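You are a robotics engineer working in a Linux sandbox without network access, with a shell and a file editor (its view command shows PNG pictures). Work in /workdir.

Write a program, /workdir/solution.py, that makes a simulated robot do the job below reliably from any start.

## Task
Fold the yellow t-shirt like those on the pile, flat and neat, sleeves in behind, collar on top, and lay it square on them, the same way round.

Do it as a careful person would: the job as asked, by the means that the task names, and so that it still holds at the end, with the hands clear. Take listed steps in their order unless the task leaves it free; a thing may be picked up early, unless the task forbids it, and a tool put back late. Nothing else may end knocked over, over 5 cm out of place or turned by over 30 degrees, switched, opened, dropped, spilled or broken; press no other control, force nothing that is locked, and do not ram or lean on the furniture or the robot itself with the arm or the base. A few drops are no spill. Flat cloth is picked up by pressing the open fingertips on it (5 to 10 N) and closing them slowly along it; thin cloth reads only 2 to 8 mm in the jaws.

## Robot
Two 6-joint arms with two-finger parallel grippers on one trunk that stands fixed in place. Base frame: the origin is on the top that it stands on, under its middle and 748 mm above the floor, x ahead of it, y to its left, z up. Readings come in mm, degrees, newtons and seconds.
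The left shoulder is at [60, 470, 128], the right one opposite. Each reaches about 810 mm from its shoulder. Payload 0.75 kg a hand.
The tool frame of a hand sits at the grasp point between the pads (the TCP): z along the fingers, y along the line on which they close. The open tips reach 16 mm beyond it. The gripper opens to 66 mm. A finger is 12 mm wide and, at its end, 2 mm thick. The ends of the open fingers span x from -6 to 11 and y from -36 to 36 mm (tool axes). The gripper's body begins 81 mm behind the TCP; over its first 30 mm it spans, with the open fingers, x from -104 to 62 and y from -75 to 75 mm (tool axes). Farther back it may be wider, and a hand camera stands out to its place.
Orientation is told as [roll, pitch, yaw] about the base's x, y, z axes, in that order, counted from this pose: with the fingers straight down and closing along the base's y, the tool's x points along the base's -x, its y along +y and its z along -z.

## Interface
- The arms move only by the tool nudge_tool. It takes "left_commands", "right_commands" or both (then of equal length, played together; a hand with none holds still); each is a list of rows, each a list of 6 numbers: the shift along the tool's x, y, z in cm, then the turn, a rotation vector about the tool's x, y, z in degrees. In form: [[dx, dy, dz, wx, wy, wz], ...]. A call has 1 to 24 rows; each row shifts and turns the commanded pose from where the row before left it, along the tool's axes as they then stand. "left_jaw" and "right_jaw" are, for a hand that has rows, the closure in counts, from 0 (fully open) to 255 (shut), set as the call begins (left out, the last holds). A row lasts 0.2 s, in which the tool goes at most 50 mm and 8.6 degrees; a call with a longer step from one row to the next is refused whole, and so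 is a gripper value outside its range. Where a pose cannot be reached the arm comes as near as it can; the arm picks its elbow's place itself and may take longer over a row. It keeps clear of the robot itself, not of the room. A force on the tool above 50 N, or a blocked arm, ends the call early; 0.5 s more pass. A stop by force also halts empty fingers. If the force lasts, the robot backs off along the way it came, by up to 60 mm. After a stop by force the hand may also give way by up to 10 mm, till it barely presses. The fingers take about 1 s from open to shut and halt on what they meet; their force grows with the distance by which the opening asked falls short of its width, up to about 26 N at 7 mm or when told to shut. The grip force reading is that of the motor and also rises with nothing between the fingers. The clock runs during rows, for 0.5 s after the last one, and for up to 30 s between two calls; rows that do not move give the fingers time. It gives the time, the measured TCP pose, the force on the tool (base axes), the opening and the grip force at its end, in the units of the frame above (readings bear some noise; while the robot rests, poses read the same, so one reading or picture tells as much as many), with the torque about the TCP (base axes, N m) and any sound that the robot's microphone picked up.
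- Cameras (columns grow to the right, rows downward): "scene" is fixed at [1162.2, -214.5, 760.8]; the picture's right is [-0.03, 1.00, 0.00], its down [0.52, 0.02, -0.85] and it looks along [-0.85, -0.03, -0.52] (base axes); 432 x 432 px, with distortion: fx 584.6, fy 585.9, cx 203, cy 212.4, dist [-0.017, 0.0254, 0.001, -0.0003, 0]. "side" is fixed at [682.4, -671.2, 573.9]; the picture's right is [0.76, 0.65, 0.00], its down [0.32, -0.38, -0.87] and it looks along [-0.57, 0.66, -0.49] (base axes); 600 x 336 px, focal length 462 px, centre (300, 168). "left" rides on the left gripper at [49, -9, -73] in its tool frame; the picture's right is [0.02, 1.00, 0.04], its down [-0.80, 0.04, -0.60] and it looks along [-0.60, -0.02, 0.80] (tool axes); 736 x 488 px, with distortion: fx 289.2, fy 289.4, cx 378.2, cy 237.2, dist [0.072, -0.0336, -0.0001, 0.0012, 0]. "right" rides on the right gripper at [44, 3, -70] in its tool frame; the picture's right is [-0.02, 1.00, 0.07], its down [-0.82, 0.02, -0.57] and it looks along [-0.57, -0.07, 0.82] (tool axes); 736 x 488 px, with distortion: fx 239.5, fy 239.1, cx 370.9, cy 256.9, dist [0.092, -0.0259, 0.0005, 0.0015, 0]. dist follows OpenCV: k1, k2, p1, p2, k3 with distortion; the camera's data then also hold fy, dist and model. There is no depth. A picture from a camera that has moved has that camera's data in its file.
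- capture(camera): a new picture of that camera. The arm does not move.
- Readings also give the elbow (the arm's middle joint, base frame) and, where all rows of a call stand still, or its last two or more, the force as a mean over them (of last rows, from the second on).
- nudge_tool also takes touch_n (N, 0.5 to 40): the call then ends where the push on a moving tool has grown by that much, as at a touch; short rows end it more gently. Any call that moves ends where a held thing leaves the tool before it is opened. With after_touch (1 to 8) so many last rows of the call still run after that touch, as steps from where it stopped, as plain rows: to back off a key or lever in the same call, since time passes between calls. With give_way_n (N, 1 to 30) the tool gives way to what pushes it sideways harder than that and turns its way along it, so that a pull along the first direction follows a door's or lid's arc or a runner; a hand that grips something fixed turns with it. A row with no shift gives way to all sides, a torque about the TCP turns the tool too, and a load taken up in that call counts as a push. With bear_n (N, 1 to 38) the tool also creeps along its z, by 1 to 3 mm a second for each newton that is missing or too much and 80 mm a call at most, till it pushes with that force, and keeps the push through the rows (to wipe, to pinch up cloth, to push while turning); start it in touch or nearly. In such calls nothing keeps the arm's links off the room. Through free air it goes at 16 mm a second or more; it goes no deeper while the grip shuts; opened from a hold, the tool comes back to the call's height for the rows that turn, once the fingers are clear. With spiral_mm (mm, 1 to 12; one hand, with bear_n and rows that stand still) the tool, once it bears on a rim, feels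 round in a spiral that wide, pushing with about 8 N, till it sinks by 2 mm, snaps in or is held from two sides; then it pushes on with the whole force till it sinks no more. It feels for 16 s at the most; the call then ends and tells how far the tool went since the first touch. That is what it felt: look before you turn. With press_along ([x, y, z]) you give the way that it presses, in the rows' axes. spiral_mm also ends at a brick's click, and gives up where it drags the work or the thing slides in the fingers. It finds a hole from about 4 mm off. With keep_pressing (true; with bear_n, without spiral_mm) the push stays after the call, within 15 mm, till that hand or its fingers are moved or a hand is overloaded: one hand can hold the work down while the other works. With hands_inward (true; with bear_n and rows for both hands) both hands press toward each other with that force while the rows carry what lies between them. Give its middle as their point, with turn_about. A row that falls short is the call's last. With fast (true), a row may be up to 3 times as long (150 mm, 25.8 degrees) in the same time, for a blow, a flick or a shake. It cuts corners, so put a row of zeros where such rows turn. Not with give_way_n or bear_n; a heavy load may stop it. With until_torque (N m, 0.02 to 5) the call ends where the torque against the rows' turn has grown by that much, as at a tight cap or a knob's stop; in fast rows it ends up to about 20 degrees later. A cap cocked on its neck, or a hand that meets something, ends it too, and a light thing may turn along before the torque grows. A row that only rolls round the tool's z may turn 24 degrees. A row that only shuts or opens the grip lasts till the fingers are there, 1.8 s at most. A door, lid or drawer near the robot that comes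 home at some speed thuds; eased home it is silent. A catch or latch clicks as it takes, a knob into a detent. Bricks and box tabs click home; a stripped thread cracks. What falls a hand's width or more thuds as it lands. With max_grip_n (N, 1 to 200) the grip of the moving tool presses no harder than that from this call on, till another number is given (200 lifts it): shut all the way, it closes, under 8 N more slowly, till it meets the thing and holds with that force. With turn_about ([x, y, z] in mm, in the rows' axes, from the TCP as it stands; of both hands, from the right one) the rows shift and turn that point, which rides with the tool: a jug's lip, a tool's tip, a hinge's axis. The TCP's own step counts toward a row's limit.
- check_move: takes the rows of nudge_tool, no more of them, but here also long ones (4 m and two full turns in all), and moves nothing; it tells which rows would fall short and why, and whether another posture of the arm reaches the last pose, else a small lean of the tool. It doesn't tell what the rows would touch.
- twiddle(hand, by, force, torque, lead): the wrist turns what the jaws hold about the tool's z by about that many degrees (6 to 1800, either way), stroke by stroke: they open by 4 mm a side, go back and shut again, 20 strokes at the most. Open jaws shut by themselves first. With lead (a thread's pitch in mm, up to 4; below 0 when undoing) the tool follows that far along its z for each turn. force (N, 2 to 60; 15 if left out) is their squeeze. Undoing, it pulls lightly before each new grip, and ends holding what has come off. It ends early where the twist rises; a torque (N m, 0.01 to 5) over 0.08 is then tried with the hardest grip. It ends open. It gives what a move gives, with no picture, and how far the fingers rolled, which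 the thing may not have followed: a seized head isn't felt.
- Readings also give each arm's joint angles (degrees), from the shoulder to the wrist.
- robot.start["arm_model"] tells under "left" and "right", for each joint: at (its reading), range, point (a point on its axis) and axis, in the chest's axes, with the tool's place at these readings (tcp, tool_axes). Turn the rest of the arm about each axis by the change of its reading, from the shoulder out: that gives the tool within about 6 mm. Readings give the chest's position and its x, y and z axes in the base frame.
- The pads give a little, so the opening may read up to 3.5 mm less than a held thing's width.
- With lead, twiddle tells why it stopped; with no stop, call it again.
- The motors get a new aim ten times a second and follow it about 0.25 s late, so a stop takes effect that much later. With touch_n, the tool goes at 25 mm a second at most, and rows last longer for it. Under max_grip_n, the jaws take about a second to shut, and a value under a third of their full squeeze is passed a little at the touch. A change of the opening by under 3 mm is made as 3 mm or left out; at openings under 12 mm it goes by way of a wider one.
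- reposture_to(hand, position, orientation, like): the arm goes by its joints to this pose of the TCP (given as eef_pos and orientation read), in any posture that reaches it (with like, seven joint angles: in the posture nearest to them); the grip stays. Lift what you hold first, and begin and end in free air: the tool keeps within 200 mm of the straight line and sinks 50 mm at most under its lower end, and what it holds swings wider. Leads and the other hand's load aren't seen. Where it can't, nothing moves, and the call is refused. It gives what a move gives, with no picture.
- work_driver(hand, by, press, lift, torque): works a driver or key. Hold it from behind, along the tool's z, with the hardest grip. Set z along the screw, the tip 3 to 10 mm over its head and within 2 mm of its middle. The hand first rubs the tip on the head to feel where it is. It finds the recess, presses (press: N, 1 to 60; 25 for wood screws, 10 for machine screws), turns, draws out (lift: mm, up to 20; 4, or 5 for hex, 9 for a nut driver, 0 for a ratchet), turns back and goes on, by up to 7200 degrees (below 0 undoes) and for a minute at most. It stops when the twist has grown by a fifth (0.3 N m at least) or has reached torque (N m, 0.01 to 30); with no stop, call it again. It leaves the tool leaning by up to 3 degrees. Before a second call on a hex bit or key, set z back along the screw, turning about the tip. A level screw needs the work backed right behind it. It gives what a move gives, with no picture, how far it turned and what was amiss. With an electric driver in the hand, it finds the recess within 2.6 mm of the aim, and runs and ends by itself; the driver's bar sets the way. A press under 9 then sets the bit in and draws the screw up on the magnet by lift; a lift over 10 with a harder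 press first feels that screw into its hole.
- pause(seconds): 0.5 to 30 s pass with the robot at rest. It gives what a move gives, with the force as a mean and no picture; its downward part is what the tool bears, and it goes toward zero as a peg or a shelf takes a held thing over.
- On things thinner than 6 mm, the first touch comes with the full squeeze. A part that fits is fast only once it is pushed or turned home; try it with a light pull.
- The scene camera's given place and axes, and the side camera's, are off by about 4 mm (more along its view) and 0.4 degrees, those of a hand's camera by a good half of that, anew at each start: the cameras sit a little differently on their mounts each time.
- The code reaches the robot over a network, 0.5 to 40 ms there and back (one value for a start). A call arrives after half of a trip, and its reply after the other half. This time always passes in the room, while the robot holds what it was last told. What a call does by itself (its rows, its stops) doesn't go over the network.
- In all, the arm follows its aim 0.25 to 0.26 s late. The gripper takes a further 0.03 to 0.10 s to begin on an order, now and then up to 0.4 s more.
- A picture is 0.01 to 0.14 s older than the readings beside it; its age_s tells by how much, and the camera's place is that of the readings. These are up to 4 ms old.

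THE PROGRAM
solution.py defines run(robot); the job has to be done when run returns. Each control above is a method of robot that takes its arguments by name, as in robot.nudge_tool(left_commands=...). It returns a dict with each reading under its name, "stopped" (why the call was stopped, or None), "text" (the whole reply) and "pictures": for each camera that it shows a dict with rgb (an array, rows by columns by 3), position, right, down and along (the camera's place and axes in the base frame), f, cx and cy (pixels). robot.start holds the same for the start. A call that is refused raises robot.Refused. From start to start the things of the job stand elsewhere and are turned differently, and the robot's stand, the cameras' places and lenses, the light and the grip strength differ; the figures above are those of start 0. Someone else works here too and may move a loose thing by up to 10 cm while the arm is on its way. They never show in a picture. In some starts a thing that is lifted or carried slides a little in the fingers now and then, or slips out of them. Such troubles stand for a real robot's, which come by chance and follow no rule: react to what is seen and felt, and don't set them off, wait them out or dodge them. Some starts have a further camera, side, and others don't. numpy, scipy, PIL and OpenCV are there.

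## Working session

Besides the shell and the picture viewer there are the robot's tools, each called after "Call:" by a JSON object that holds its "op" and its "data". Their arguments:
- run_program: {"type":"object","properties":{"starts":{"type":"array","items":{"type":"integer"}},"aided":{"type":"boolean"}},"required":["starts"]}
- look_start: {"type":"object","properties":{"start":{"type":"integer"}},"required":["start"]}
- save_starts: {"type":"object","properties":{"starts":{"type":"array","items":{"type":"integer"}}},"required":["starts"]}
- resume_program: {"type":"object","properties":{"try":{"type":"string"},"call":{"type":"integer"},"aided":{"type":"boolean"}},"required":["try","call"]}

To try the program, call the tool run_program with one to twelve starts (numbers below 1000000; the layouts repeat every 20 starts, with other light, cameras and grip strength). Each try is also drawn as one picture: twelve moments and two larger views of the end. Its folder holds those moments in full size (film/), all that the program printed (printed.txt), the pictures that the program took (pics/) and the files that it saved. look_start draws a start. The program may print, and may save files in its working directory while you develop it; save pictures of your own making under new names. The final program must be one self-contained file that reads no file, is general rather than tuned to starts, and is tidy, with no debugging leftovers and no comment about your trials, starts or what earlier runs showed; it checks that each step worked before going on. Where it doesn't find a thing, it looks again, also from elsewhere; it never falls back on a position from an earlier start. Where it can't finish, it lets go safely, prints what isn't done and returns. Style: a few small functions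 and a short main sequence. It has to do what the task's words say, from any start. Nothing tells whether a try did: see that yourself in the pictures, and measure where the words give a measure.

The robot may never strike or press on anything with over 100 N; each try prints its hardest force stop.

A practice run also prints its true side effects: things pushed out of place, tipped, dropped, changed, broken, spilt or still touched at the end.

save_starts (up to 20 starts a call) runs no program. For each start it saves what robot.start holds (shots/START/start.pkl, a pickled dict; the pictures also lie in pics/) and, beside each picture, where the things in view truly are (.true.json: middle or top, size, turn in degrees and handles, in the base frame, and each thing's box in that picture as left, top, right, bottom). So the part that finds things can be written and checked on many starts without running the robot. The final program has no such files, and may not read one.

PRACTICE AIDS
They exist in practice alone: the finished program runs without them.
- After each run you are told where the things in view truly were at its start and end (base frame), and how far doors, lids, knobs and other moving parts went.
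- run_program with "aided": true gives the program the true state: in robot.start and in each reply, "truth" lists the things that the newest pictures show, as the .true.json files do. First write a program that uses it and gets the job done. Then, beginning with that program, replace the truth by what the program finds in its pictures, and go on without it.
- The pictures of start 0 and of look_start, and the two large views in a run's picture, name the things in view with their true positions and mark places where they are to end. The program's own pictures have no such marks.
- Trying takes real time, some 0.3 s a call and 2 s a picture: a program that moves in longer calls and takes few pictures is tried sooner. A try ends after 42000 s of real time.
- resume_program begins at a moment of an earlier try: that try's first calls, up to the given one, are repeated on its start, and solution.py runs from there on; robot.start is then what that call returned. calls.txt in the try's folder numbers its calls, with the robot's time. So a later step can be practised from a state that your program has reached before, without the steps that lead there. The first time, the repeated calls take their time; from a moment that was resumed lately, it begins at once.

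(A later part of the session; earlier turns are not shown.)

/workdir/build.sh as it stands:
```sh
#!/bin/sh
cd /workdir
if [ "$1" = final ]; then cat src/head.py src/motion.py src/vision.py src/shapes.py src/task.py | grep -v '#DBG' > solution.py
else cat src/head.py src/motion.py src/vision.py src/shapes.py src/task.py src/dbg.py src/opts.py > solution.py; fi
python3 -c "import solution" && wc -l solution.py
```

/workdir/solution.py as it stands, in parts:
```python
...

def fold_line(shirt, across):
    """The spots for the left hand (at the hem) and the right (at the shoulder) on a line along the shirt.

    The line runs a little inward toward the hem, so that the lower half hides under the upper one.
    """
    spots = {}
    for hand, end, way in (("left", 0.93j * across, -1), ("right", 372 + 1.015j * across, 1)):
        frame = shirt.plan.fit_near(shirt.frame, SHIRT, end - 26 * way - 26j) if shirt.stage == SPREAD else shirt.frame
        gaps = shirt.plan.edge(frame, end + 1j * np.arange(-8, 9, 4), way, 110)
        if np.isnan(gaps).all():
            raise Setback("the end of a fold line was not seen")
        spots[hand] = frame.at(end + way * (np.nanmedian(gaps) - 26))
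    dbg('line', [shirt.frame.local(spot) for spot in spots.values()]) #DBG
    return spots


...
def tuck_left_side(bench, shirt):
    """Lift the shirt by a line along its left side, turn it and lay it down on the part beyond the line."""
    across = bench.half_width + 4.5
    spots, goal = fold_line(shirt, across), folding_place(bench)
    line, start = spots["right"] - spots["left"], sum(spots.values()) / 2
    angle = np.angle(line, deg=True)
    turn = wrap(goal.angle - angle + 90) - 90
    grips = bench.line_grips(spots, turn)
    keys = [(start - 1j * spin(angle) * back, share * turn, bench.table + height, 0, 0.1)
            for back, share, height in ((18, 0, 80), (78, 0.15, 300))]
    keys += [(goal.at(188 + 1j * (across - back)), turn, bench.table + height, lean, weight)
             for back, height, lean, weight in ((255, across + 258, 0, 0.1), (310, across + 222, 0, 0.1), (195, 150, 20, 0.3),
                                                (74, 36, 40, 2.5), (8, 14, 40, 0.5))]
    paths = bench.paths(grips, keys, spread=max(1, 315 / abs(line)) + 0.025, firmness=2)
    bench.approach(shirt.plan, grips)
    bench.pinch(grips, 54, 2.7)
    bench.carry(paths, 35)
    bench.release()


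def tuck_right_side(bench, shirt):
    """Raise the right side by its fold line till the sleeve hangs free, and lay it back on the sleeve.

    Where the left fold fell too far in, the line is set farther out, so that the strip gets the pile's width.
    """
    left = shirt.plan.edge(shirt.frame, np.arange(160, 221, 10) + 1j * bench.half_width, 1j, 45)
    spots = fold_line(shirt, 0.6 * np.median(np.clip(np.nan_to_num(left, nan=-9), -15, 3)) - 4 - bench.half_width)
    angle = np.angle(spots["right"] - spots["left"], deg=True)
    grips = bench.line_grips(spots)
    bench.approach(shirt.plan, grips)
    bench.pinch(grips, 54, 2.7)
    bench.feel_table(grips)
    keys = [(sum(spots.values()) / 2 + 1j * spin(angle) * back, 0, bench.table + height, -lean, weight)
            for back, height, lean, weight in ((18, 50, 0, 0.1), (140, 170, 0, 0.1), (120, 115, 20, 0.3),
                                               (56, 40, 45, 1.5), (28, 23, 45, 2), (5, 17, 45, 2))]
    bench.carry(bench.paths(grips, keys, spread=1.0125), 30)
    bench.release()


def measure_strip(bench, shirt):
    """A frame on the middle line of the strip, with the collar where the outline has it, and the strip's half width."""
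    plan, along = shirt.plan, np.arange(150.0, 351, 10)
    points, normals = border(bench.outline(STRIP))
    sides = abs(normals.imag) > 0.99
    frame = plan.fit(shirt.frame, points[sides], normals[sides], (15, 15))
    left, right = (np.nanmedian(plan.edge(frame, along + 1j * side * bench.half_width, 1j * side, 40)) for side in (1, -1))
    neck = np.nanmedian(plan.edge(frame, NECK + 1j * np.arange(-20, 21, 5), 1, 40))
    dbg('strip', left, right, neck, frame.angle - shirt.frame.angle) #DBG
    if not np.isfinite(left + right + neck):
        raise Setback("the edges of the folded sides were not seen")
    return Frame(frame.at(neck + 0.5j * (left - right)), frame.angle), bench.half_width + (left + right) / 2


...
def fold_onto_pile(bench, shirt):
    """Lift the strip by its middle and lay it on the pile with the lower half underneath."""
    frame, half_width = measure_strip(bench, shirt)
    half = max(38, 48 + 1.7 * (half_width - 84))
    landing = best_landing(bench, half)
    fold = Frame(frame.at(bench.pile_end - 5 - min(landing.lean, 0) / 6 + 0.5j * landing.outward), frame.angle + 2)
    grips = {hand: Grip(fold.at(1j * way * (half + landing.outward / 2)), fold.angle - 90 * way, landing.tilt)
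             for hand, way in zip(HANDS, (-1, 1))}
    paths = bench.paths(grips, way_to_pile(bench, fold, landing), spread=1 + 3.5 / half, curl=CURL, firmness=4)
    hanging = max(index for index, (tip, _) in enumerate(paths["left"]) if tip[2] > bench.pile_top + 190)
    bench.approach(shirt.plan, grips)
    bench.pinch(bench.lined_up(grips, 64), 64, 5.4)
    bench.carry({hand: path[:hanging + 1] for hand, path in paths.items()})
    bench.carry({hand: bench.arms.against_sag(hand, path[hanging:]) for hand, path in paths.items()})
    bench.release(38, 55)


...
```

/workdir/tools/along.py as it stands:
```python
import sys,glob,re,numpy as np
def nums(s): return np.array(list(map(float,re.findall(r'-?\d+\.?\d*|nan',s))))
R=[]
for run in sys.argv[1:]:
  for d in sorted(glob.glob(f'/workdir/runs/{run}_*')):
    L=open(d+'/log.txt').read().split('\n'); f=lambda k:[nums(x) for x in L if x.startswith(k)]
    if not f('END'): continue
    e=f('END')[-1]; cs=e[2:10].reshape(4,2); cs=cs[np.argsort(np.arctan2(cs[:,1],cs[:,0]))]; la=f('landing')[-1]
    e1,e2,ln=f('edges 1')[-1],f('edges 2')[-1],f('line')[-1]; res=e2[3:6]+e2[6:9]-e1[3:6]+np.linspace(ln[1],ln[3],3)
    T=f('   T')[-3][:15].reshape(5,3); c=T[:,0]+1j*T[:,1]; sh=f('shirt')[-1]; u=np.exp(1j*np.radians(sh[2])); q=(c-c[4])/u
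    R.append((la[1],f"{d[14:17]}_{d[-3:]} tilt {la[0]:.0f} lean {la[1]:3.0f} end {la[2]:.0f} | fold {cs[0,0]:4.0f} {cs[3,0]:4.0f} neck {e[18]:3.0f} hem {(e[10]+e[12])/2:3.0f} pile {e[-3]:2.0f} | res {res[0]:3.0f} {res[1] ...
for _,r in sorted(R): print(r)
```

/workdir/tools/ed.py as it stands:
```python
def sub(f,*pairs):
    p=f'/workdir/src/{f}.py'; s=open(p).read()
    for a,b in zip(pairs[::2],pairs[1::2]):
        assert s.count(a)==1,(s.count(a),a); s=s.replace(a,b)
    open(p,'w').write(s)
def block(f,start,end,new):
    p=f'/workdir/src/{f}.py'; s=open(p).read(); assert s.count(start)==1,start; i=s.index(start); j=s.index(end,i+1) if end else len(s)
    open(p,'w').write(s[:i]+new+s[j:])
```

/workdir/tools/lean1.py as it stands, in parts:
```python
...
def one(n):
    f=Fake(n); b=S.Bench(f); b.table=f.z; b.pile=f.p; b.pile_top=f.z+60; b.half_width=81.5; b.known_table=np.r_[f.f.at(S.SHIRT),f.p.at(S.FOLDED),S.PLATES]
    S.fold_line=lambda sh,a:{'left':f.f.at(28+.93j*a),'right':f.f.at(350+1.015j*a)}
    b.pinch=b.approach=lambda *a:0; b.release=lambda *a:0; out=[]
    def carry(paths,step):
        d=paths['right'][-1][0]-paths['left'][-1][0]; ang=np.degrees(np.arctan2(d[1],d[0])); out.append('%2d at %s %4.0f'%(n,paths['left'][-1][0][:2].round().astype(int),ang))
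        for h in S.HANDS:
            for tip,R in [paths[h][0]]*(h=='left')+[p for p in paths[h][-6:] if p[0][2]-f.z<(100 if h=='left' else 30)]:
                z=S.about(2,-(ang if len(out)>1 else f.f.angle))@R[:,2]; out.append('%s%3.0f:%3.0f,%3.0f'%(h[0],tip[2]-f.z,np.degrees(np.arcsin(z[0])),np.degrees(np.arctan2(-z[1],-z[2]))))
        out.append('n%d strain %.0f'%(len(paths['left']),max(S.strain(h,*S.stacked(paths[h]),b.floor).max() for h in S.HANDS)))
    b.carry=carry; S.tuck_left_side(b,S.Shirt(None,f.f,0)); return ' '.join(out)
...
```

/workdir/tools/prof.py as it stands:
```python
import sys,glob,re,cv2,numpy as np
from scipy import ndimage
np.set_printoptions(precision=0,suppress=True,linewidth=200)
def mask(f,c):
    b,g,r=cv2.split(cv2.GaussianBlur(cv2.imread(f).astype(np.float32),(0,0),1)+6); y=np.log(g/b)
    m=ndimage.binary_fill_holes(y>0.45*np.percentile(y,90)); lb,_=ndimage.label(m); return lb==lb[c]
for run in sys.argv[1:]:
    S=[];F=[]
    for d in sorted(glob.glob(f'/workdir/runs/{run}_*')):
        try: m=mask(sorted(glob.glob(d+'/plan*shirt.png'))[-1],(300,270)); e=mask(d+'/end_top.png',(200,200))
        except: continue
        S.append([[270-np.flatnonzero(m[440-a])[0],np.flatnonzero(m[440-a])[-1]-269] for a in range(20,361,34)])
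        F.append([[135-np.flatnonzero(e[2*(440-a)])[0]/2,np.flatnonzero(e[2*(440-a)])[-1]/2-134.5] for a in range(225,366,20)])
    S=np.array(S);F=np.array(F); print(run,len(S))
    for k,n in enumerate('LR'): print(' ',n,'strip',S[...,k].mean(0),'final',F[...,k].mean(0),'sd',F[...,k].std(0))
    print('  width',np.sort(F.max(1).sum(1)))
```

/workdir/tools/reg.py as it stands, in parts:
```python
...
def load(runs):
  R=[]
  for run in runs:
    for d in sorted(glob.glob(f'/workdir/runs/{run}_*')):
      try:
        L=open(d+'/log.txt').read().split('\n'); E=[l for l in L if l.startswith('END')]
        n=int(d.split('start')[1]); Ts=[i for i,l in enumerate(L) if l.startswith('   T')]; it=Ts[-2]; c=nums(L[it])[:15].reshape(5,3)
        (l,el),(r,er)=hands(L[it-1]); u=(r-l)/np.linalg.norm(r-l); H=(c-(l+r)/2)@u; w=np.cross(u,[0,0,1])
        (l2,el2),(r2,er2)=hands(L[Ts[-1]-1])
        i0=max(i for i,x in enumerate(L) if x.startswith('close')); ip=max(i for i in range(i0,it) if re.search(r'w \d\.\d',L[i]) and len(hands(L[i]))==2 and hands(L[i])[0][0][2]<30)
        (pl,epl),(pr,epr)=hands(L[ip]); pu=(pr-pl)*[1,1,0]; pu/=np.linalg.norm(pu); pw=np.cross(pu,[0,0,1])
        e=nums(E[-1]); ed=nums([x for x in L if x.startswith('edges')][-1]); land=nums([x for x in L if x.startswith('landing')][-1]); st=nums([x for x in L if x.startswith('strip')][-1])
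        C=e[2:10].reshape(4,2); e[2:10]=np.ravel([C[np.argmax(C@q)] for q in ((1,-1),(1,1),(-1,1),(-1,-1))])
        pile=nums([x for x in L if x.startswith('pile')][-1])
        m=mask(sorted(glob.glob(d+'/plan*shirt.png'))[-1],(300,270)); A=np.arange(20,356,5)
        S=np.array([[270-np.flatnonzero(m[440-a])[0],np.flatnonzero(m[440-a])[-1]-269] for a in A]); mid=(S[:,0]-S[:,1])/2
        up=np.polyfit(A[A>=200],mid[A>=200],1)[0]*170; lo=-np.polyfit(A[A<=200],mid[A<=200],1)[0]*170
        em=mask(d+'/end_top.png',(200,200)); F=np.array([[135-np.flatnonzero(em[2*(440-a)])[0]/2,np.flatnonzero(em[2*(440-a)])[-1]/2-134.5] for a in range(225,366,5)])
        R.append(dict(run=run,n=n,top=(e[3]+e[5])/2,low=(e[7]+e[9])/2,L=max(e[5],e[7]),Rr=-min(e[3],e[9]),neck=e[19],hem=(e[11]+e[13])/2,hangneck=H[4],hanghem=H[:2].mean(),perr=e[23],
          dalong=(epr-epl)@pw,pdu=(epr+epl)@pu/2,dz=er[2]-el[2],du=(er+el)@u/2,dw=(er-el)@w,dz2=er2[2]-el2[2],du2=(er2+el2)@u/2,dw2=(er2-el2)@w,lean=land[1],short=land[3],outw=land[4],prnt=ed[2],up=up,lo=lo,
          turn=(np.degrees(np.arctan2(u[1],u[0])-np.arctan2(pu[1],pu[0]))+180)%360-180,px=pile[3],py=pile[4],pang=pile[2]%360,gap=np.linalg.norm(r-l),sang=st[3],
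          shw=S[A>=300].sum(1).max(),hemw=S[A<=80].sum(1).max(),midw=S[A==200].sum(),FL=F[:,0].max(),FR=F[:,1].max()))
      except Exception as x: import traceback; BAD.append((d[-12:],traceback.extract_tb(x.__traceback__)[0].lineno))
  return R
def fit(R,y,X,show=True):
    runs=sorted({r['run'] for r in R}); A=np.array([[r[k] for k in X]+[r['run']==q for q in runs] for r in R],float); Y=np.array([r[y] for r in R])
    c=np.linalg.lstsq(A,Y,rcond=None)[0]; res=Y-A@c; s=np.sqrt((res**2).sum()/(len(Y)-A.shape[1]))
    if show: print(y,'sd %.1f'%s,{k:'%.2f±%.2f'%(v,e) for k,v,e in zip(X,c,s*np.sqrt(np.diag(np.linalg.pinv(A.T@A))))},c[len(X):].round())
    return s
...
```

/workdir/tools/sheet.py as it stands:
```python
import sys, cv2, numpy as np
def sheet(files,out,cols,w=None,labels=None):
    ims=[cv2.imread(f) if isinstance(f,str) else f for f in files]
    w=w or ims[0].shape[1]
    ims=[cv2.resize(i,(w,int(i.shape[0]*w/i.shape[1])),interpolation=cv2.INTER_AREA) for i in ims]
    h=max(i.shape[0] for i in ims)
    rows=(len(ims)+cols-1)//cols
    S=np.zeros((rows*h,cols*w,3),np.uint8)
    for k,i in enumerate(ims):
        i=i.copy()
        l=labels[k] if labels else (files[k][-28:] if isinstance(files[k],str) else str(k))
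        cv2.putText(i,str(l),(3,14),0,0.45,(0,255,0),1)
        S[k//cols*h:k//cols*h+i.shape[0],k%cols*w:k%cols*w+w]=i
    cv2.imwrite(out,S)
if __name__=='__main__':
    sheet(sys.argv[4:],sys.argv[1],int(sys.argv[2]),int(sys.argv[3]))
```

Call:
{"op": "run_program", "data": {"starts": [482,502,488,486,497,494,498,481,496,492,484,490], "aided": true}}

```text
start 482: the program ran to its end; ended at 300 s after 132 calls; force stops 0; side effects: none; picture: runs/036_start482/film.png
truly, at the start (base frame, mm): yellow t-shirt middle [296.0, -193.0, -6.0], its own corners (two of the hem, then the upper outer ends) [[84.0, -54.0, -8.0], [106.0, -355.0, -7.0], [421.0, -405.0, -8.0], [403.0, 23.0, -8.0]], the middle of its top edge [429.0, -216.0, -8.0], 96% lying open; folded yellow t-shirt middle [211.0, 198.0, 41.0], turned 96.0 degrees; folded yellow t-shirt middle [211.0, 192.0, 20.0], turned 97.0 degrees; folded yellow t-shirt middle [215.0, 200.0, 0.0], turned 94.0 degrees
truly, at the end (base frame, mm): yellow t-shirt middle [213.0, 197.0, 65.0], its own corners (two of the hem, then the upper outer ends) [[132.0, 125.0, 57.0], [151.0, 213.0, 63.0], [183.0, 253.0, 61.0], [174.0, 208.0, 56.0]], the middle of its top edge [111.0, 194.0, 52.0], 28% lying open; folded yellow t-shirt middle [211.0, 198.0, 41.0], turned 96.0 degrees; folded yellow t-shirt middle [211.0, 192.0, 20.0], turned 97.0 degrees; folded yellow t-shirt middle [215.0, 200.0, 0.0], turned 94.0 degrees

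start 502: the program ran to its end; ended at 318 s after 141 calls; force stops 0; side effects: none; picture: runs/036_start502/film.png
truly, at the start (base frame, mm): yellow t-shirt middle [296.0, -193.0, -6.0], its own corners (two of the hem, then the upper outer ends) [[84.0, -54.0, -8.0], [106.0, -355.0, -7.0], [421.0, -405.0, -8.0], [403.0, 23.0, -8.0]], the middle of its top edge [429.0, -216.0, -8.0], 96% lying open; folded yellow t-shirt middle [211.0, 198.0, 41.0], turned 96.0 degrees; folded yellow t-shirt middle [211.0, 192.0, 20.0], turned 97.0 degrees; folded yellow t-shirt middle [215.0, 200.0, 0.0], turned 94.0 degrees
truly, at the end (base frame, mm): yellow t-shirt middle [212.0, 198.0, 64.0], its own corners (two of the hem, then the upper outer ends) [[139.0, 162.0, 58.0], [119.0, 207.0, 61.0], [168.0, 165.0, 74.0], [178.0, 184.0, 66.0]], the middle of its top edge [116.0, 197.0, 58.0], 28% lying open; folded yellow t-shirt middle [211.0, 198.0, 41.0], turned 96.0 degrees; folded yellow t-shirt middle [211.0, 192.0, 20.0], turned 97.0 degrees; folded yellow t-shirt middle [215.0, 200.0, 0.0], turned 94.0 degrees

start 488: the program ran to its end; ended at 330 s after 147 calls; force stops 0; side effects: none; picture: runs/036_start488/film.png
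truly, at the start (base frame, mm): yellow t-shirt middle [348.0, -135.0, -5.0], its own corners (two of the hem, then the upper outer ends) [[98.0, -148.0, -6.0], [291.0, -372.0, -6.0], [576.0, -231.0, -6.0], [280.0, -76.0, 6.0]], the middle of its top edge [480.0, -8.0, -6.0], 94% lying open; folded yellow t-shirt middle [154.0, 187.0, 43.0], turned 118.0 degrees; folded yellow t-shirt middle [156.0, 183.0, 22.0], turned 119.0 degrees; folded yellow t-shirt middle [159.0, 192.0, 2.0], turned 117.0 degrees
truly, at the end (base frame, mm): yellow t-shirt middle [156.0, 193.0, 66.0], its own corners (two of the hem, then the upper outer ends) [[91.0, 131.0, 59.0], [93.0, 187.0, 68.0], [125.0, 132.0, 71.0], [122.0, 187.0, 66.0]], the middle of its top edge [64.0, 153.0, 55.0], 28% lying open; folded yellow t-shirt middle [154.0, 187.0, 43.0], turned 118.0 degrees; folded yellow t-shirt middle [156.0, 184.0, 22.0], turned 119.0 degrees; folded yellow t-shirt middle [159.0, 192.0, 2.0], turned 117.0 degrees

start 486: the program ran to its end; ended at 296 s after 132 calls; force stops 0; side effects: none; picture: runs/036_start486/film.png
truly, at the start (base frame, mm): yellow t-shirt middle [303.0, -195.0, -1.0], its own corners (two of the hem, then the upper outer ends) [[90.0, -56.0, -1.0], [106.0, -356.0, -1.0], [416.0, -420.0, 0.0], [391.0, 40.0, 0.0]], the middle of its top edge [483.0, -186.0, -1.0], 100% lying open; folded yellow t-shirt middle [245.0, 167.0, 48.0], turned 73.0 degrees; folded yellow t-shirt middle [246.0, 164.0, 27.0], turned 74.0 degrees; folded yellow t-shirt middle [253.0, 168.0, 7.0], turned 71.0 degrees
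truly, at the end (base frame, mm): yellow t-shirt middle [248.0, 164.0, 70.0], its own corners (two of the hem, then the upper outer ends) [[148.0, 95.0, 64.0], [191.0, 220.0, 63.0], [178.0, 163.0, 64.0], [217.0, 200.0, 63.0]], the middle of its top edge [147.0, 184.0, 56.0], 30% lying open; folded yellow t-shirt middle [249.0, 164.0, 48.0], turned 73.0 degrees; folded yellow t-shirt middle [246.0, 164.0, 27.0], turned 74.0 degrees; folded yellow t-shirt middle [253.0, 168.0, 7.0], turned 71.0 degrees

start 497: the program ran to its end; ended at 293 s after 130 calls; force stops 0; side effects: none; picture: runs/036_start497/film.png
truly, at the start (base frame, mm): yellow t-shirt middle [290.0, -190.0, -2.0], its own corners (two of the hem, then the upper outer ends) [[80.0, -48.0, -3.0], [92.0, -349.0, -2.0], [401.0, -416.0, -2.0], [382.0, 44.0, -2.0]], the middle of its top edge [470.0, -183.0, -3.0], 100% lying open; folded yellow t-shirt middle [212.0, 150.0, 46.0], turned 119.0 degrees; folded yellow t-shirt middle [215.0, 146.0, 25.0], turned 120.0 degrees; folded yellow t-shirt middle [217.0, 152.0, 5.0], turned 117.0 degrees
truly, at the end (base frame, mm): yellow t-shirt middle [217.0, 155.0, 67.0], its own corners (two of the hem, then the upper outer ends) [[179.0, 54.0, 64.0], [151.0, 133.0, 66.0], [171.0, 109.0, 68.0], [195.0, 177.0, 72.0]], the middle of its top edge [132.0, 105.0, 58.0], 28% lying open; folded yellow t-shirt middle [212.0, 150.0, 46.0], turned 119.0 degrees; folded yellow t-shirt middle [215.0, 146.0, 25.0], turned 120.0 degrees; folded yellow t-shirt middle [217.0, 152.0, 5.0], turned 117.0 degrees

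start 494: the program ran to its end; ended at 314 s after 138 calls; force stops 0; side effects: none; picture: runs/036_start494/film.png
truly, at the start (base frame, mm): yellow t-shirt middle [292.0, -193.0, -1.0], its own corners (two of the hem, then the upper outer ends) [[83.0, -48.0, -1.0], [91.0, -349.0, 0.0], [400.0, -420.0, 0.0], [387.0, 40.0, 0.0]], the middle of its top edge [472.0, -188.0, -1.0], 100% lying open; folded yellow t-shirt middle [355.0, 187.0, 48.0], turned 90.0 degrees; folded yellow t-shirt middle [353.0, 182.0, 27.0], turned 92.0 degrees; folded yellow t-shirt middle [359.0, 189.0, 7.0], turned 89.0 degrees
truly, at the end (base frame, mm): yellow t-shirt middle [353.0, 190.0, 71.0], its own corners (two of the hem, then the upper outer ends) [[274.0, 164.0, 65.0], [283.0, 210.0, 70.0], [301.0, 159.0, 72.0], [311.0, 225.0, 76.0]], the middle of its top edge [257.0, 187.0, 59.0], 27% lying open; folded yellow t-shirt middle [355.0, 187.0, 48.0], turned 90.0 degrees; folded yellow t-shirt middle [353.0, 182.0, 27.0], turned 92.0 degrees; folded yellow t-shirt middle [359.0, 189.0, 7.0], turned 89.0 degrees

start 498: the program ran to its end; ended at 348 s after 160 calls; force stops 0; side effects: none; picture: runs/036_start498/film.png
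truly, at the start (base frame, mm): yellow t-shirt middle [342.0, -121.0, -7.0], its own corners (two of the hem, then the upper outer ends) [[90.0, -127.0, -8.0], [281.0, -360.0, -8.0], [567.0, -223.0, -8.0], [298.0, -45.0, 7.0]], the middle of its top edge [474.0, 2.0, -8.0], 96% lying open; folded yellow t-shirt middle [162.0, 217.0, 41.0], turned 132.0 degrees; folded yellow t-shirt middle [166.0, 212.0, 21.0], turned 133.0 degrees; folded yellow t-shirt middle [165.0, 221.0, 0.0], turned 131.0 degrees
truly, at the end (base frame, mm): yellow t-shirt middle [163.0, 220.0, 63.0], its own corners (two of the hem, then the upper outer ends) [[141.0, 147.0, 71.0], [83.0, 197.0, 58.0], [115.0, 193.0, 63.0], [137.0, 191.0, 61.0]], the middle of its top edge [96.0, 159.0, 53.0], 27% lying open; folded yellow t-shirt middle [162.0, 217.0, 41.0], turned 132.0 degrees; folded yellow t-shirt middle [166.0, 212.0, 21.0], turned 133.0 degrees; folded yellow t-shirt middle [165.0, 221.0, 0.0], turned 131.0 degrees

start 481: the program ran to its end; ended at 283 s after 124 calls; force stops 0; side effects: none; picture: runs/036_start481/film.png
truly, at the start (base frame, mm): yellow t-shirt middle [352.0, -143.0, -6.0], its own corners (two of the hem, then the upper outer ends) [[99.0, -159.0, -7.0], [292.0, -390.0, -6.0], [578.0, -255.0, -5.0], [282.0, 98.0, -5.0]], the middle of its top edge [491.0, -27.0, -7.0], 100% lying open; folded yellow t-shirt middle [168.0, 196.0, 42.0], turned 132.0 degrees; folded yellow t-shirt middle [171.0, 190.0, 22.0], turned 133.0 degrees; folded yellow t-shirt middle [170.0, 200.0, 1.0], turned 131.0 degrees
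truly, at the end (base frame, mm): yellow t-shirt middle [170.0, 204.0, 63.0], its own corners (two of the hem, then the upper outer ends) [[136.0, 120.0, 59.0], [90.0, 183.0, 60.0], [133.0, 143.0, 62.0], [116.0, 194.0, 61.0]], the middle of its top edge [102.0, 136.0, 54.0], 29% lying open; folded yellow t-shirt middle [168.0, 196.0, 42.0], turned 132.0 degrees; folded yellow t-shirt middle [171.0, 190.0, 22.0], turned 133.0 degrees; folded yellow t-shirt middle [170.0, 200.0, 1.0], turned 131.0 degrees

start 496: the program ran to its end; ended at 294 s after 134 calls; force stops 0; side effects: none; picture: runs/036_start496/film.png
truly, at the start (base frame, mm): yellow t-shirt middle [295.0, -188.0, -3.0], its own corners (two of the hem, then the upper outer ends) [[77.0, -56.0, -3.0], [104.0, -356.0, -2.0], [416.0, -409.0, -2.0], [375.0, 50.0, -2.0]], the middle of its top edge [474.0, -172.0, -3.0], 100% lying open; folded yellow t-shirt middle [182.0, 197.0, 46.0], turned 120.0 degrees; folded yellow t-shirt middle [185.0, 192.0, 25.0], turned 121.0 degrees; folded yellow t-shirt middle [187.0, 198.0, 5.0], turned 119.0 degrees
truly, at the end (base frame, mm): yellow t-shirt middle [188.0, 206.0, 69.0], its own corners (two of the hem, then the upper outer ends) [[124.0, 151.0, 61.0], [104.0, 179.0, 70.0], [174.0, 160.0, 76.0], [130.0, 222.0, 69.0]], the middle of its top edge [98.0, 167.0, 63.0], 28% lying open; folded yellow t-shirt middle [182.0, 197.0, 46.0], turned 120.0 degrees; folded yellow t-shirt middle [185.0, 192.0, 25.0], turned 121.0 degrees; folded yellow t-shirt middle [187.0, 198.0, 5.0], turned 119.0 degrees

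start 492: the program ran to its end; ended at 285 s after 128 calls; force stops 0; side effects: none; picture: runs/036_start492/film.png
truly, at the start (base frame, mm): yellow t-shirt middle [408.0, -163.0, -6.0], its own corners (two of the hem, then the upper outer ends) [[188.0, -36.0, -8.0], [222.0, -335.0, -7.0], [525.0, -357.0, -3.0], [484.0, 76.0, -7.0]], the middle of its top edge [587.0, -145.0, -8.0], 100% lying open; folded yellow t-shirt middle [376.0, 230.0, 41.0], turned 102.0 degrees; folded yellow t-shirt middle [376.0, 222.0, 21.0], turned 103.0 degrees; folded yellow t-shirt middle [380.0, 229.0, 1.0], turned 101.0 degrees
truly, at the end (base frame, mm): yellow t-shirt middle [383.0, 228.0, 65.0], its own corners (two of the hem, then the upper outer ends) [[304.0, 145.0, 50.0], [297.0, 227.0, 60.0], [360.0, 190.0, 66.0], [347.0, 284.0, 65.0]], the middle of its top edge [291.0, 207.0, 56.0], 26% lying open; folded yellow t-shirt middle [377.0, 230.0, 41.0], turned 103.0 degrees; folded yellow t-shirt middle [378.0, 222.0, 21.0], turned 104.0 degrees; folded yellow t-shirt middle [382.0, 229.0, 1.0], turned 101.0 degrees

start 484: the program ran to its end; ended at 320 s after 141 calls; force stops 0; side effects: none; picture: runs/036_start484/film.png
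truly, at the start (base frame, mm): yellow t-shirt middle [292.0, -186.0, -2.0], its own corners (two of the hem, then the upper outer ends) [[78.0, -48.0, -3.0], [96.0, -348.0, -2.0], [406.0, -410.0, -1.0], [379.0, 50.0, -1.0]], the middle of its top edge [472.0, -175.0, -3.0], 100% lying open; folded yellow t-shirt middle [223.0, 193.0, 46.0], turned 80.0 degrees; folded yellow t-shirt middle [223.0, 188.0, 26.0], turned 82.0 degrees; folded yellow t-shirt middle [230.0, 193.0, 6.0], turned 79.0 degrees
truly, at the end (base frame, mm): yellow t-shirt middle [234.0, 186.0, 72.0], its own corners (two of the hem, then the upper outer ends) [[138.0, 171.0, 62.0], [169.0, 229.0, 67.0], [190.0, 140.0, 73.0], [206.0, 243.0, 67.0]], the middle of its top edge [132.0, 194.0, 59.0], 27% lying open; folded yellow t-shirt middle [223.0, 193.0, 46.0], turned 80.0 degrees; folded yellow t-shirt middle [223.0, 188.0, 26.0], turned 82.0 degrees; folded yellow t-shirt middle [230.0, 193.0, 6.0], turned 79.0 degrees

start 490: the program ran to its end; ended at 321 s after 142 calls; force stops 0; side effects: none; picture: runs/036_start490/film.png
truly, at the start (base frame, mm): yellow t-shirt middle [246.0, -187.0, -5.0], its own corners (two of the hem, then the upper outer ends) [[123.0, -175.0, 16.0], [41.0, -335.0, -5.0], [348.0, -411.0, -7.0], [339.0, 48.0, -6.0]], the middle of its top edge [424.0, -180.0, -7.0], 97% lying open; folded yellow t-shirt middle [263.0, 188.0, 42.0], turned 58.0 degrees; folded yellow t-shirt middle [265.0, 183.0, 22.0], turned 59.0 degrees; folded yellow t-shirt middle [273.0, 183.0, 1.0], turned 56.0 degrees
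truly, at the end (base frame, mm): yellow t-shirt middle [265.0, 189.0, 65.0], its own corners (two of the hem, then the upper outer ends) [[173.0, 192.0, 54.0], [217.0, 252.0, 57.0], [210.0, 213.0, 72.0], [220.0, 247.0, 64.0]], the middle of its top edge [189.0, 239.0, 54.0], 27% lying open; folded yellow t-shirt middle [263.0, 188.0, 42.0], turned 58.0 degrees; folded yellow t-shirt middle [265.0, 183.0, 22.0], turned 59.0 degrees; folded yellow t-shirt middle [273.0, 183.0, 1.0], turned 56.0 degrees
```

```bash
cd /workdir && python3 tools/flaps.py 036; python3 - <<'E'
import sys; sys.path.insert(0,'tools')
from reg import *
R=load(['036'])
for k in 'n top low neck hem L Rr dalong prnt shw midw hemw'.split(): print('%-7s'%k,*['%4.0f'%r[k] for r in R])
E
grep -h "^miss " runs/036_*/log.txt | tr '\n' ' '; python3 tools/final.py 036
```

```text
1 036_481 hem  39 z 2 slv 116 ez  -3   2 len 330 | hem  35 z 0 slv 107 ez  -4   2 Lhem  92 | hang  28 -37 end  35 -43
2 036_482 hem  36 z 1 slv 106 ez   0   1 len 322 | hem  26 z 1 slv  83 ez  -2   0 Lhem  77 | hang  44 -28 end  64 -21
2 036_502 hem  35 z 1 slv 107 ez   1   0 len 323 | hem  29 z 1 slv 102 ez  -6   2 Lhem  79 | hang  12 -34 end  28 -19
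4 036_484 hem  44 z 0 slv 115 ez   3   2 len 327 | hem  45 z 1 slv 123 ez   5   2 Lhem 101 | hang  20 -33 end  36 -26
6 036_486 hem  29 z 1 slv 114 ez  -4   1 len 329 | hem  19 z 0 slv 112 ez  -9  -1 Lhem  73 | hang  68 -39 end  96 -37
8 036_488 hem  16 z 1 slv  87 ez   6   1 len 323 | hem  39 z 0 slv  80 ez  -6   2 Lhem 107 | hang  10 -29 end  20 -29
10 036_490 hem  44 z 1 slv 109 ez   1   1 len 322 | hem  38 z 1 slv  97 ez  -7  -1 Lhem 111 | hang  10 -24 end  44 -30
12 036_492 hem  24 z 0 slv 113 ez   3   3 len 326 | hem  33 z 0 slv 101 ez   9   5 Lhem 100 | hang  40 -26 end  66 -15
14 036_494 hem  41 z 3 slv 108 ez  -4   1 len 329 | hem  57 z 1 slv 104 ez   0   1 Lhem  82 | hang  22 -11 end  23 -23
16 036_496 hem  50 z 1 slv 123 ez   1   2 len 330 | hem  33 z 6 slv 100 ez  -7   3 Lhem  92 | hang  12 -18 end  11 -23
17 036_497 hem  27 z 1 slv 109 ez  -5   0 len 329 | hem  47 z 6 slv 112 ez  -8   0 Lhem  76 | hang  52 -13 end  68 -15
18 036_498 hem  39 z 1 slv 108 ez   0   2 len 323 | hem  29 z 1 slv  96 ez   8   2 Lhem  91 | hang  30 -37 end  38 -38
n        481  482  484  486  488  490  492  494  496  497  498  502
top       -9    8   12    4   -8   -2    0    4  -14    2   -7   -8
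low        1    0   -2   -6    0   -5    2   -3    0   -6   -0    4
neck       0   -6   15   11  -12   -4    3    0  -16    1   -1   -9
hem       -4   22    5   30   -4    7   26    0   -6   26    0    4
L         87   94   93   99   80   93   84   87   78   99   79   85
Rr       105   82   73   92   96   98   83   79  102   94   93   98
dalong    -5   -5   -6   -5   -8   -9   -8   -6   -5   -6  -10   -7
prnt       2   -6    3   -3   -2   -5    3   -3    0   -5   -2   -4
shw      168  165  161  167  156  156  163  166  165  172  169  166
midw     150  167  155  162  150  143  156  154  153  165  162  165
hemw     156  169  151  162  147  146  157  154  161  162  164  170
miss 2.3 miss 2.1 miss 2.5 miss 0.69 miss 6.0 miss 6.0 miss 3.8 miss 1.67 miss 1.98 miss 2.8 miss 5.3 miss 4.2 481 size 201 x 204 edges vs box: collar +3 fold +2 left +14 right +7 widths [198. 178. 159.] fill 0.81 
482 size 188 x 215 edges vs box: collar +13 fold +2 left +11 right -3 widths [113.5 180.5 180.5] fill 0.80 
484 size 174 x 212 edges vs box: collar +2 fold +11 left +5 right -11 widths [151.  168.  126.5] fill 0.82 
486 size 205 x 211 edges vs box: collar +7 fold +5 left +23 right +2 widths [202.  188.5 153.5] fill 0.80 
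488 size 184 x 208 edges vs box: collar +2 fold +6 left +0 right +4 widths [179.5 170.5 151.5] fill 0.85 
490 size 185 x 197 edges vs box: collar +0 fold -1 left +5 right +0 widths [182.5 165.5 149.5] fill 0.81 
492 size 186 x 202 edges vs box: collar +0 fold +3 left +10 right -4 widths [183. 173. 165.] fill 0.86 
494 size 180 x 202 edges vs box: collar +6 fold -3 left +2 right -2 widths [176.  169.5 157. ] fill 0.86 
496 size 180 x 202 edges vs box: collar -4 fold +7 left -8 right +8 widths [174.5 170.  159. ] fill 0.87 
497 size 198 x 204 edges vs box: collar +3 fold +1 left +11 right +7 widths [187.5 177.  154.5] fill 0.80 
498 size 194 x 204 edges vs box: collar +4 fold +1 left +11 right +2 widths [187.  178.5 159. ] fill 0.79 
502 size 184 x 205 edges vs box: collar +8 fold -1 left +0 right +3 widths [174.  172.5 166.5] fill 0.85 
```

View /workdir/view/b.png

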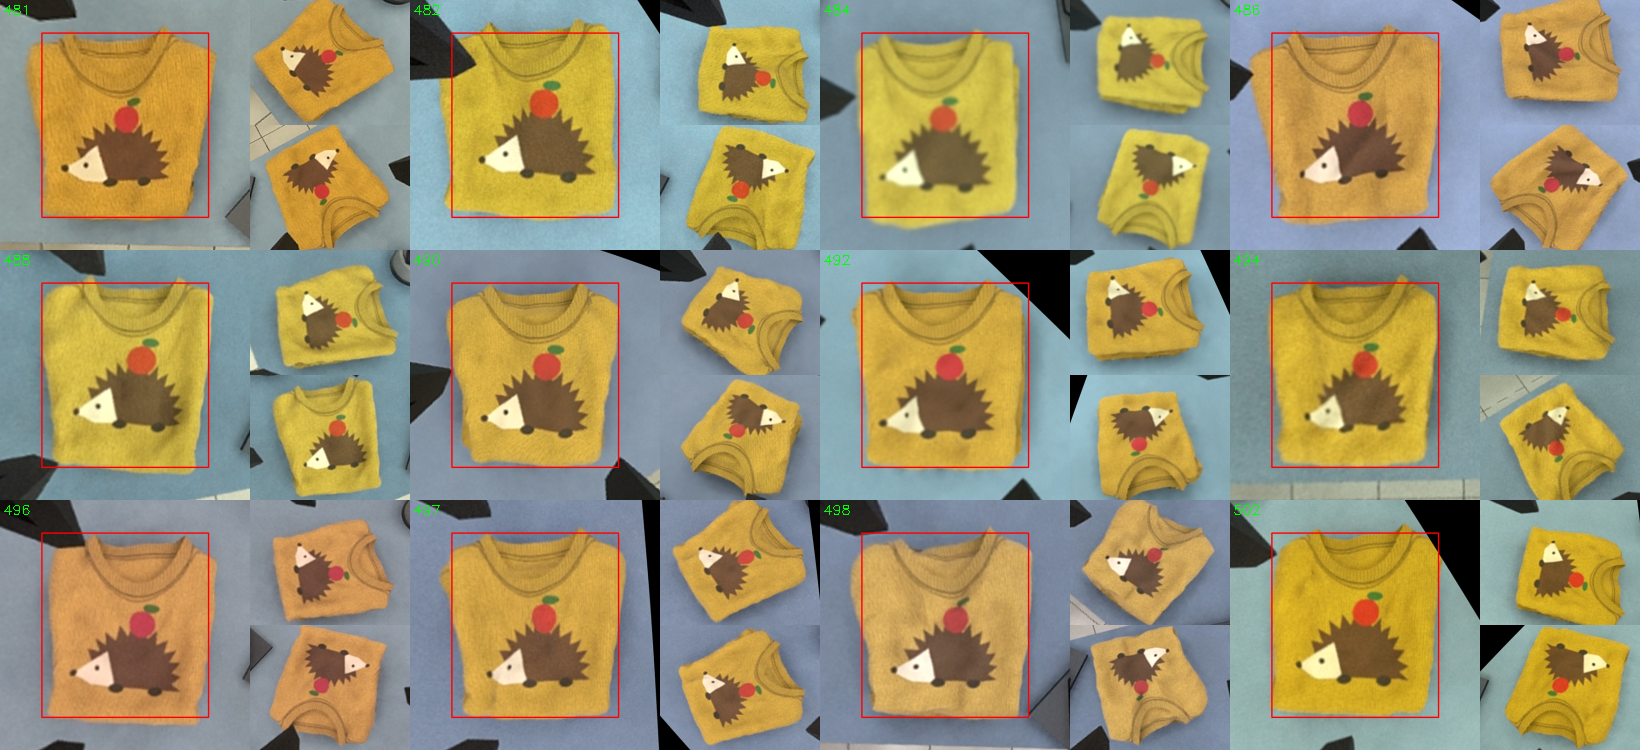

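```bash
cd /workdir && sed -i 's/neck=e\[19\],hem=/hl=e[11],hr=e[13],hgl=H[0],hgr=H[1],wt=e[5]-e[3],wl=e[7]-e[9],pwl=float(re.findall(r"w (\\S+)",L[it-1])[0]),pwr=float(re.findall(r"w (\\S+)",L[it-1])[1]),neck=e[19],hem=/' tools/reg.py && python3 - <<'E'
import sys,collections; sys.path.insert(0,'tools')
from reg import *
R=load('018 019 020 021 022 023 024 025 026 027 031 032 033 036'.split()); R=[r for r in R if abs(r['top'])<40 and 120<r['wt']<240 and 120<r['midw']<200]
for q in sorted({r['run'] for r in R}):
    Q=[r for r in R if r['run']==q]; print(q,len(Q),*['%s %.0f±%.0f'%(k,np.mean([r[k] for r in Q]),np.std([r[k] for r in Q])) for k in 'gap hemw midw shw wt wl hl hr'.split()])
for r in R: r['sep']=r['hl']-r['hr']; r['hsep']=r['hgl']-r['hgr']; r['trap']=r['wt']-r['wl']; r['pw']=r['pwl']+r['pwr']; r['run']='a'
for y in 'wt wl trap sep hsep'.split(): fit(R,y,[]); fit(R,y,['gap','midw','shw','hemw','pw','lean'])
fit(R,'hl',['gap','midw','hemw','pwr','pwl','prnt','dalong'])
E
for r in 022 023 024 025 026 027; do grep -h "    half = \|half = " $(ls -d runs/${r}_* | head -1)/solution.py | head -2; done
```

```text
024 12 gap 97±8 hemw 168±8 midw 163±5 shw 169±7 wt 179±16 wl 158±5 hl 48±18 hr -61±20
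026 12 gap 95±15 hemw 161±10 midw 162±9 shw 174±9 wt 182±18 wl 155±11 hl 42±9 hr -46±14
027 11 gap 90±8 hemw 159±8 midw 157±6 shw 168±9 wt 181±8 wl 154±7 hl 40±17 hr -38±17
031 12 gap 87±6 hemw 157±6 midw 154±4 shw 161±4 wt 178±14 wl 150±5 hl 43±14 hr -40±22
032 12 gap 84±3 hemw 157±8 midw 151±6 shw 158±6 wt 169±9 wl 145±10 hl 37±22 hr -31±13
033 12 gap 97±6 hemw 162±5 midw 162±4 shw 175±4 wt 190±10 wl 157±6 hl 46±16 hr -39±13
036 12 gap 88±5 hemw 158±8 midw 157±7 shw 164±5 wt 178±11 wl 150±8 hl 44±24 hr -27±9
wt sd 14.1 {} [180.]
wt sd 12.2 {'gap': '0.42±0.27', 'midw': '-0.13±0.43', 'shw': '0.64±0.30', 'hemw': '-0.11±0.25', 'pw': '-1.97±2.11', 'lean': '0.06±0.04'} [98.]
wl sd 8.9 {} [153.]
wl sd 4.8 {'gap': '0.15±0.11', 'midw': '0.59±0.17', 'shw': '0.07±0.12', 'hemw': '0.20±0.10', 'pw': '0.88±0.83', 'lean': '0.04±0.02'} [-10.]
trap sd 13.3 {} [27.]
trap sd 12.9 {'gap': '0.26±0.29', 'midw': '-0.72±0.46', 'shw': '0.57±0.31', 'hemw': '-0.32±0.27', 'pw': '-2.85±2.24', 'lean': '0.02±0.04'} [108.]
sep sd 28.0 {} [83.]
sep sd 25.4 {'gap': '0.49±0.56', 'midw': '-1.00±0.90', 'shw': '-0.03±0.62', 'hemw': '1.67±0.52', 'pw': '-6.83±4.39', 'lean': '-0.03±0.09'} [21.]
hsep sd 24.9 {} [71.]
hsep sd 21.8 {'gap': '0.37±0.48', 'midw': '-0.86±0.77', 'shw': '0.19±0.53', 'hemw': '1.64±0.45', 'pw': '-3.41±3.77', 'lean': '-0.04±0.08'} [-78.]
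hl sd 17.5 {'gap': '0.33±0.34', 'midw': '-0.62±0.53', 'hemw': '0.77±0.36', 'pwr': '-5.52±4.58', 'pwl': '-6.87±3.99', 'prnt': '-0.12±0.57', 'dalong': '-0.29±0.80'} [66.]
    half = max(38, 84 - V['inset'] + 1.7 * (bench.half_width + (left + right) / 2 - 84))
    half = max(38, 84 - V['inset'] + 1.7 * (bench.half_width + (left + right) / 2 - 84))
    half = max(38, 84 - V['inset'] + 1.7 * (bench.half_width + (left + right) / 2 - 84))
    half = max(38, 84 - V['inset'] + 1.7 * (bench.half_width + (left + right) / 2 - 84))
    half = max(38, 48 + 1.7 * (half_width - 84))ls: cannot access 'runs/025_*': No such file or directory
grep: /solution.py: No such file or directory
```

```bash
cd /workdir && for s in 0 2; do grep -h "^edges $s" runs/03[36]_*/log.txt | sed 's/.*(\(.*\),\(.*\)).*/\2/' | tr '\n' ' '; echo; done; python3 - <<'E'
import sys; sys.path.insert(0,'tools')
from reg import *
for q in '031 032 033 036'.split():
    R=load([q]); print(q,'neck - top %.1f, top %.1f low %.1f perr %.1f'%tuple(np.mean([[r['neck']-r['top'],r['top'],r['low'],r['perr']] for r in R],0)))
E
python3 tools/along.py 036 | tail -4; python3 tools/prof.py 033 036
```

```text
-1 -1 -1 1 0 2 2 -1 -1 -3 -3 -0 -2 -0 1 1 -0 -0 -4 -4 0 0 -1 0 -2 1 0 -0 -1 -4 -3 0 -2 -1 -1 -1 -1 -1 -0 -1 -2 -3 -1 -2 -1 -3 
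1 2 1 1 4 4 -3 -3 -7 -4 -2 -1 -0 4 4 2 -3 -4 1 2 -6 -6 3 3 -3 -2 -5 3 -2 -3 0 -5 -3 -2 -4 -4 
031 neck - top -2.9, top -0.2 low -2.0 perr -1.4
032 neck - top -1.5, top 4.2 low -1.8 perr -2.0
033 neck - top -1.0, top 0.4 low -2.4 perr -2.3
036 neck - top 0.0, top -1.5 low -1.2 perr -0.1
036_484 tilt 38 lean  45 end 21 | fold  -79  -98 neck  90 hem  70 pile  1 | res  -4  -6  -8 flaps L   3 -68 R  23 -49 top 35 | sh L  78 R  85
036_486 tilt 38 lean  45 end 21 | fold  -76  -89 neck 103 hem  74 pile  4 | res  -2   0  -2 flaps L  19 -59 R  61 -32 top 27 | sh L  88 R 103
036_490 tilt 38 lean  45 end 21 | fold  -89  -89 neck  90 hem  76 pile  3 | res   0 -16 -26 flaps L  -4 -65 R  27 -23 top 31 | sh L  97 R  94
036_502 tilt 38 lean  45 end 21 | fold  -83  -87 neck  95 hem  83 pile -4 | res  14   4  -4 flaps L  42 -24 R  21 -42 top 25 | sh L  90 R  89
033 12
  L strip [80. 80. 79. 79. 80. 81. 82. 82. 84. 85. 87.] final [80. 83. 85. 88. 92. 94. 95. 95.] sd [4. 4. 5. 5. 5. 5. 4. 7.]
  R strip [81. 81. 80. 80. 81. 81. 82. 83. 84. 86. 88.] final [81. 83. 85. 87. 89. 91. 93. 93.] sd [4. 4. 5. 5. 5. 5. 6. 6.]
  width [175. 180. 186. 188. 190. 190. 191. 191. 192. 196. 199. 206.]
036 12
  L strip [77. 78. 77. 77. 77. 78. 78. 78. 80. 81. 82.] final [77. 77. 78. 81. 85. 88. 90. 89.] sd [5. 4. 4. 5. 5. 6. 7. 8.]
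  R strip [79. 80. 79. 79. 79. 79. 79. 79. 80. 82. 83.] final [77. 79. 81. 84. 86. 88. 90. 90.] sd [2. 2. 3. 3. 4. 4. 5. 6.]
  width [172. 174. 176. 176. 176. 178. 181. 184. 186. 190. 195. 196.]
```

```bash
cd /workdir && cp -r src /tmp/src_036 && python3 - <<'E'
exec(open('tools/ed.py').read())
sub('task','frame.angle + 2)','frame.angle)','def fold_line(shirt, across):','def fold_line(shirt, across, taper):',
'(("left", 0.93j * across, -1), ("right", 372 + 1.015j * across, 1))','(("left", 1j * taper * across, -1), ("right", 372 + 1j * across, 1))',
'across = bench.half_width + 4.5','across = bench.half_width + 6','fold_line(shirt, across), folding','fold_line(shirt, across, 0.89), folding',
'''    spots = fold_line(shirt, 0.6 * np.median(np.clip(np.nan_to_num(left, nan=-9), -15, 3)) - 4 - bench.half_width)
''','''    across = bench.half_width + 5 - 0.6 * np.median(np.clip(np.nan_to_num(left, nan=-9), -15, 3))
    spots = fold_line(shirt, -across, 0.93)
''')
E
sed -i 's/lambda sh,a:/lambda sh,a,t:/' tools/lean1.py; ./build.sh final && grep -c "dbg\|DBG\|truth\|log_move" solution.py; OMP_NUM_THREADS=1 python3 tools/fake.py 3
```

```text
995 solution.py
0
Not done: the shirt sticks out over the edge of the pile
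3 clock 255.0 cpu 14
```

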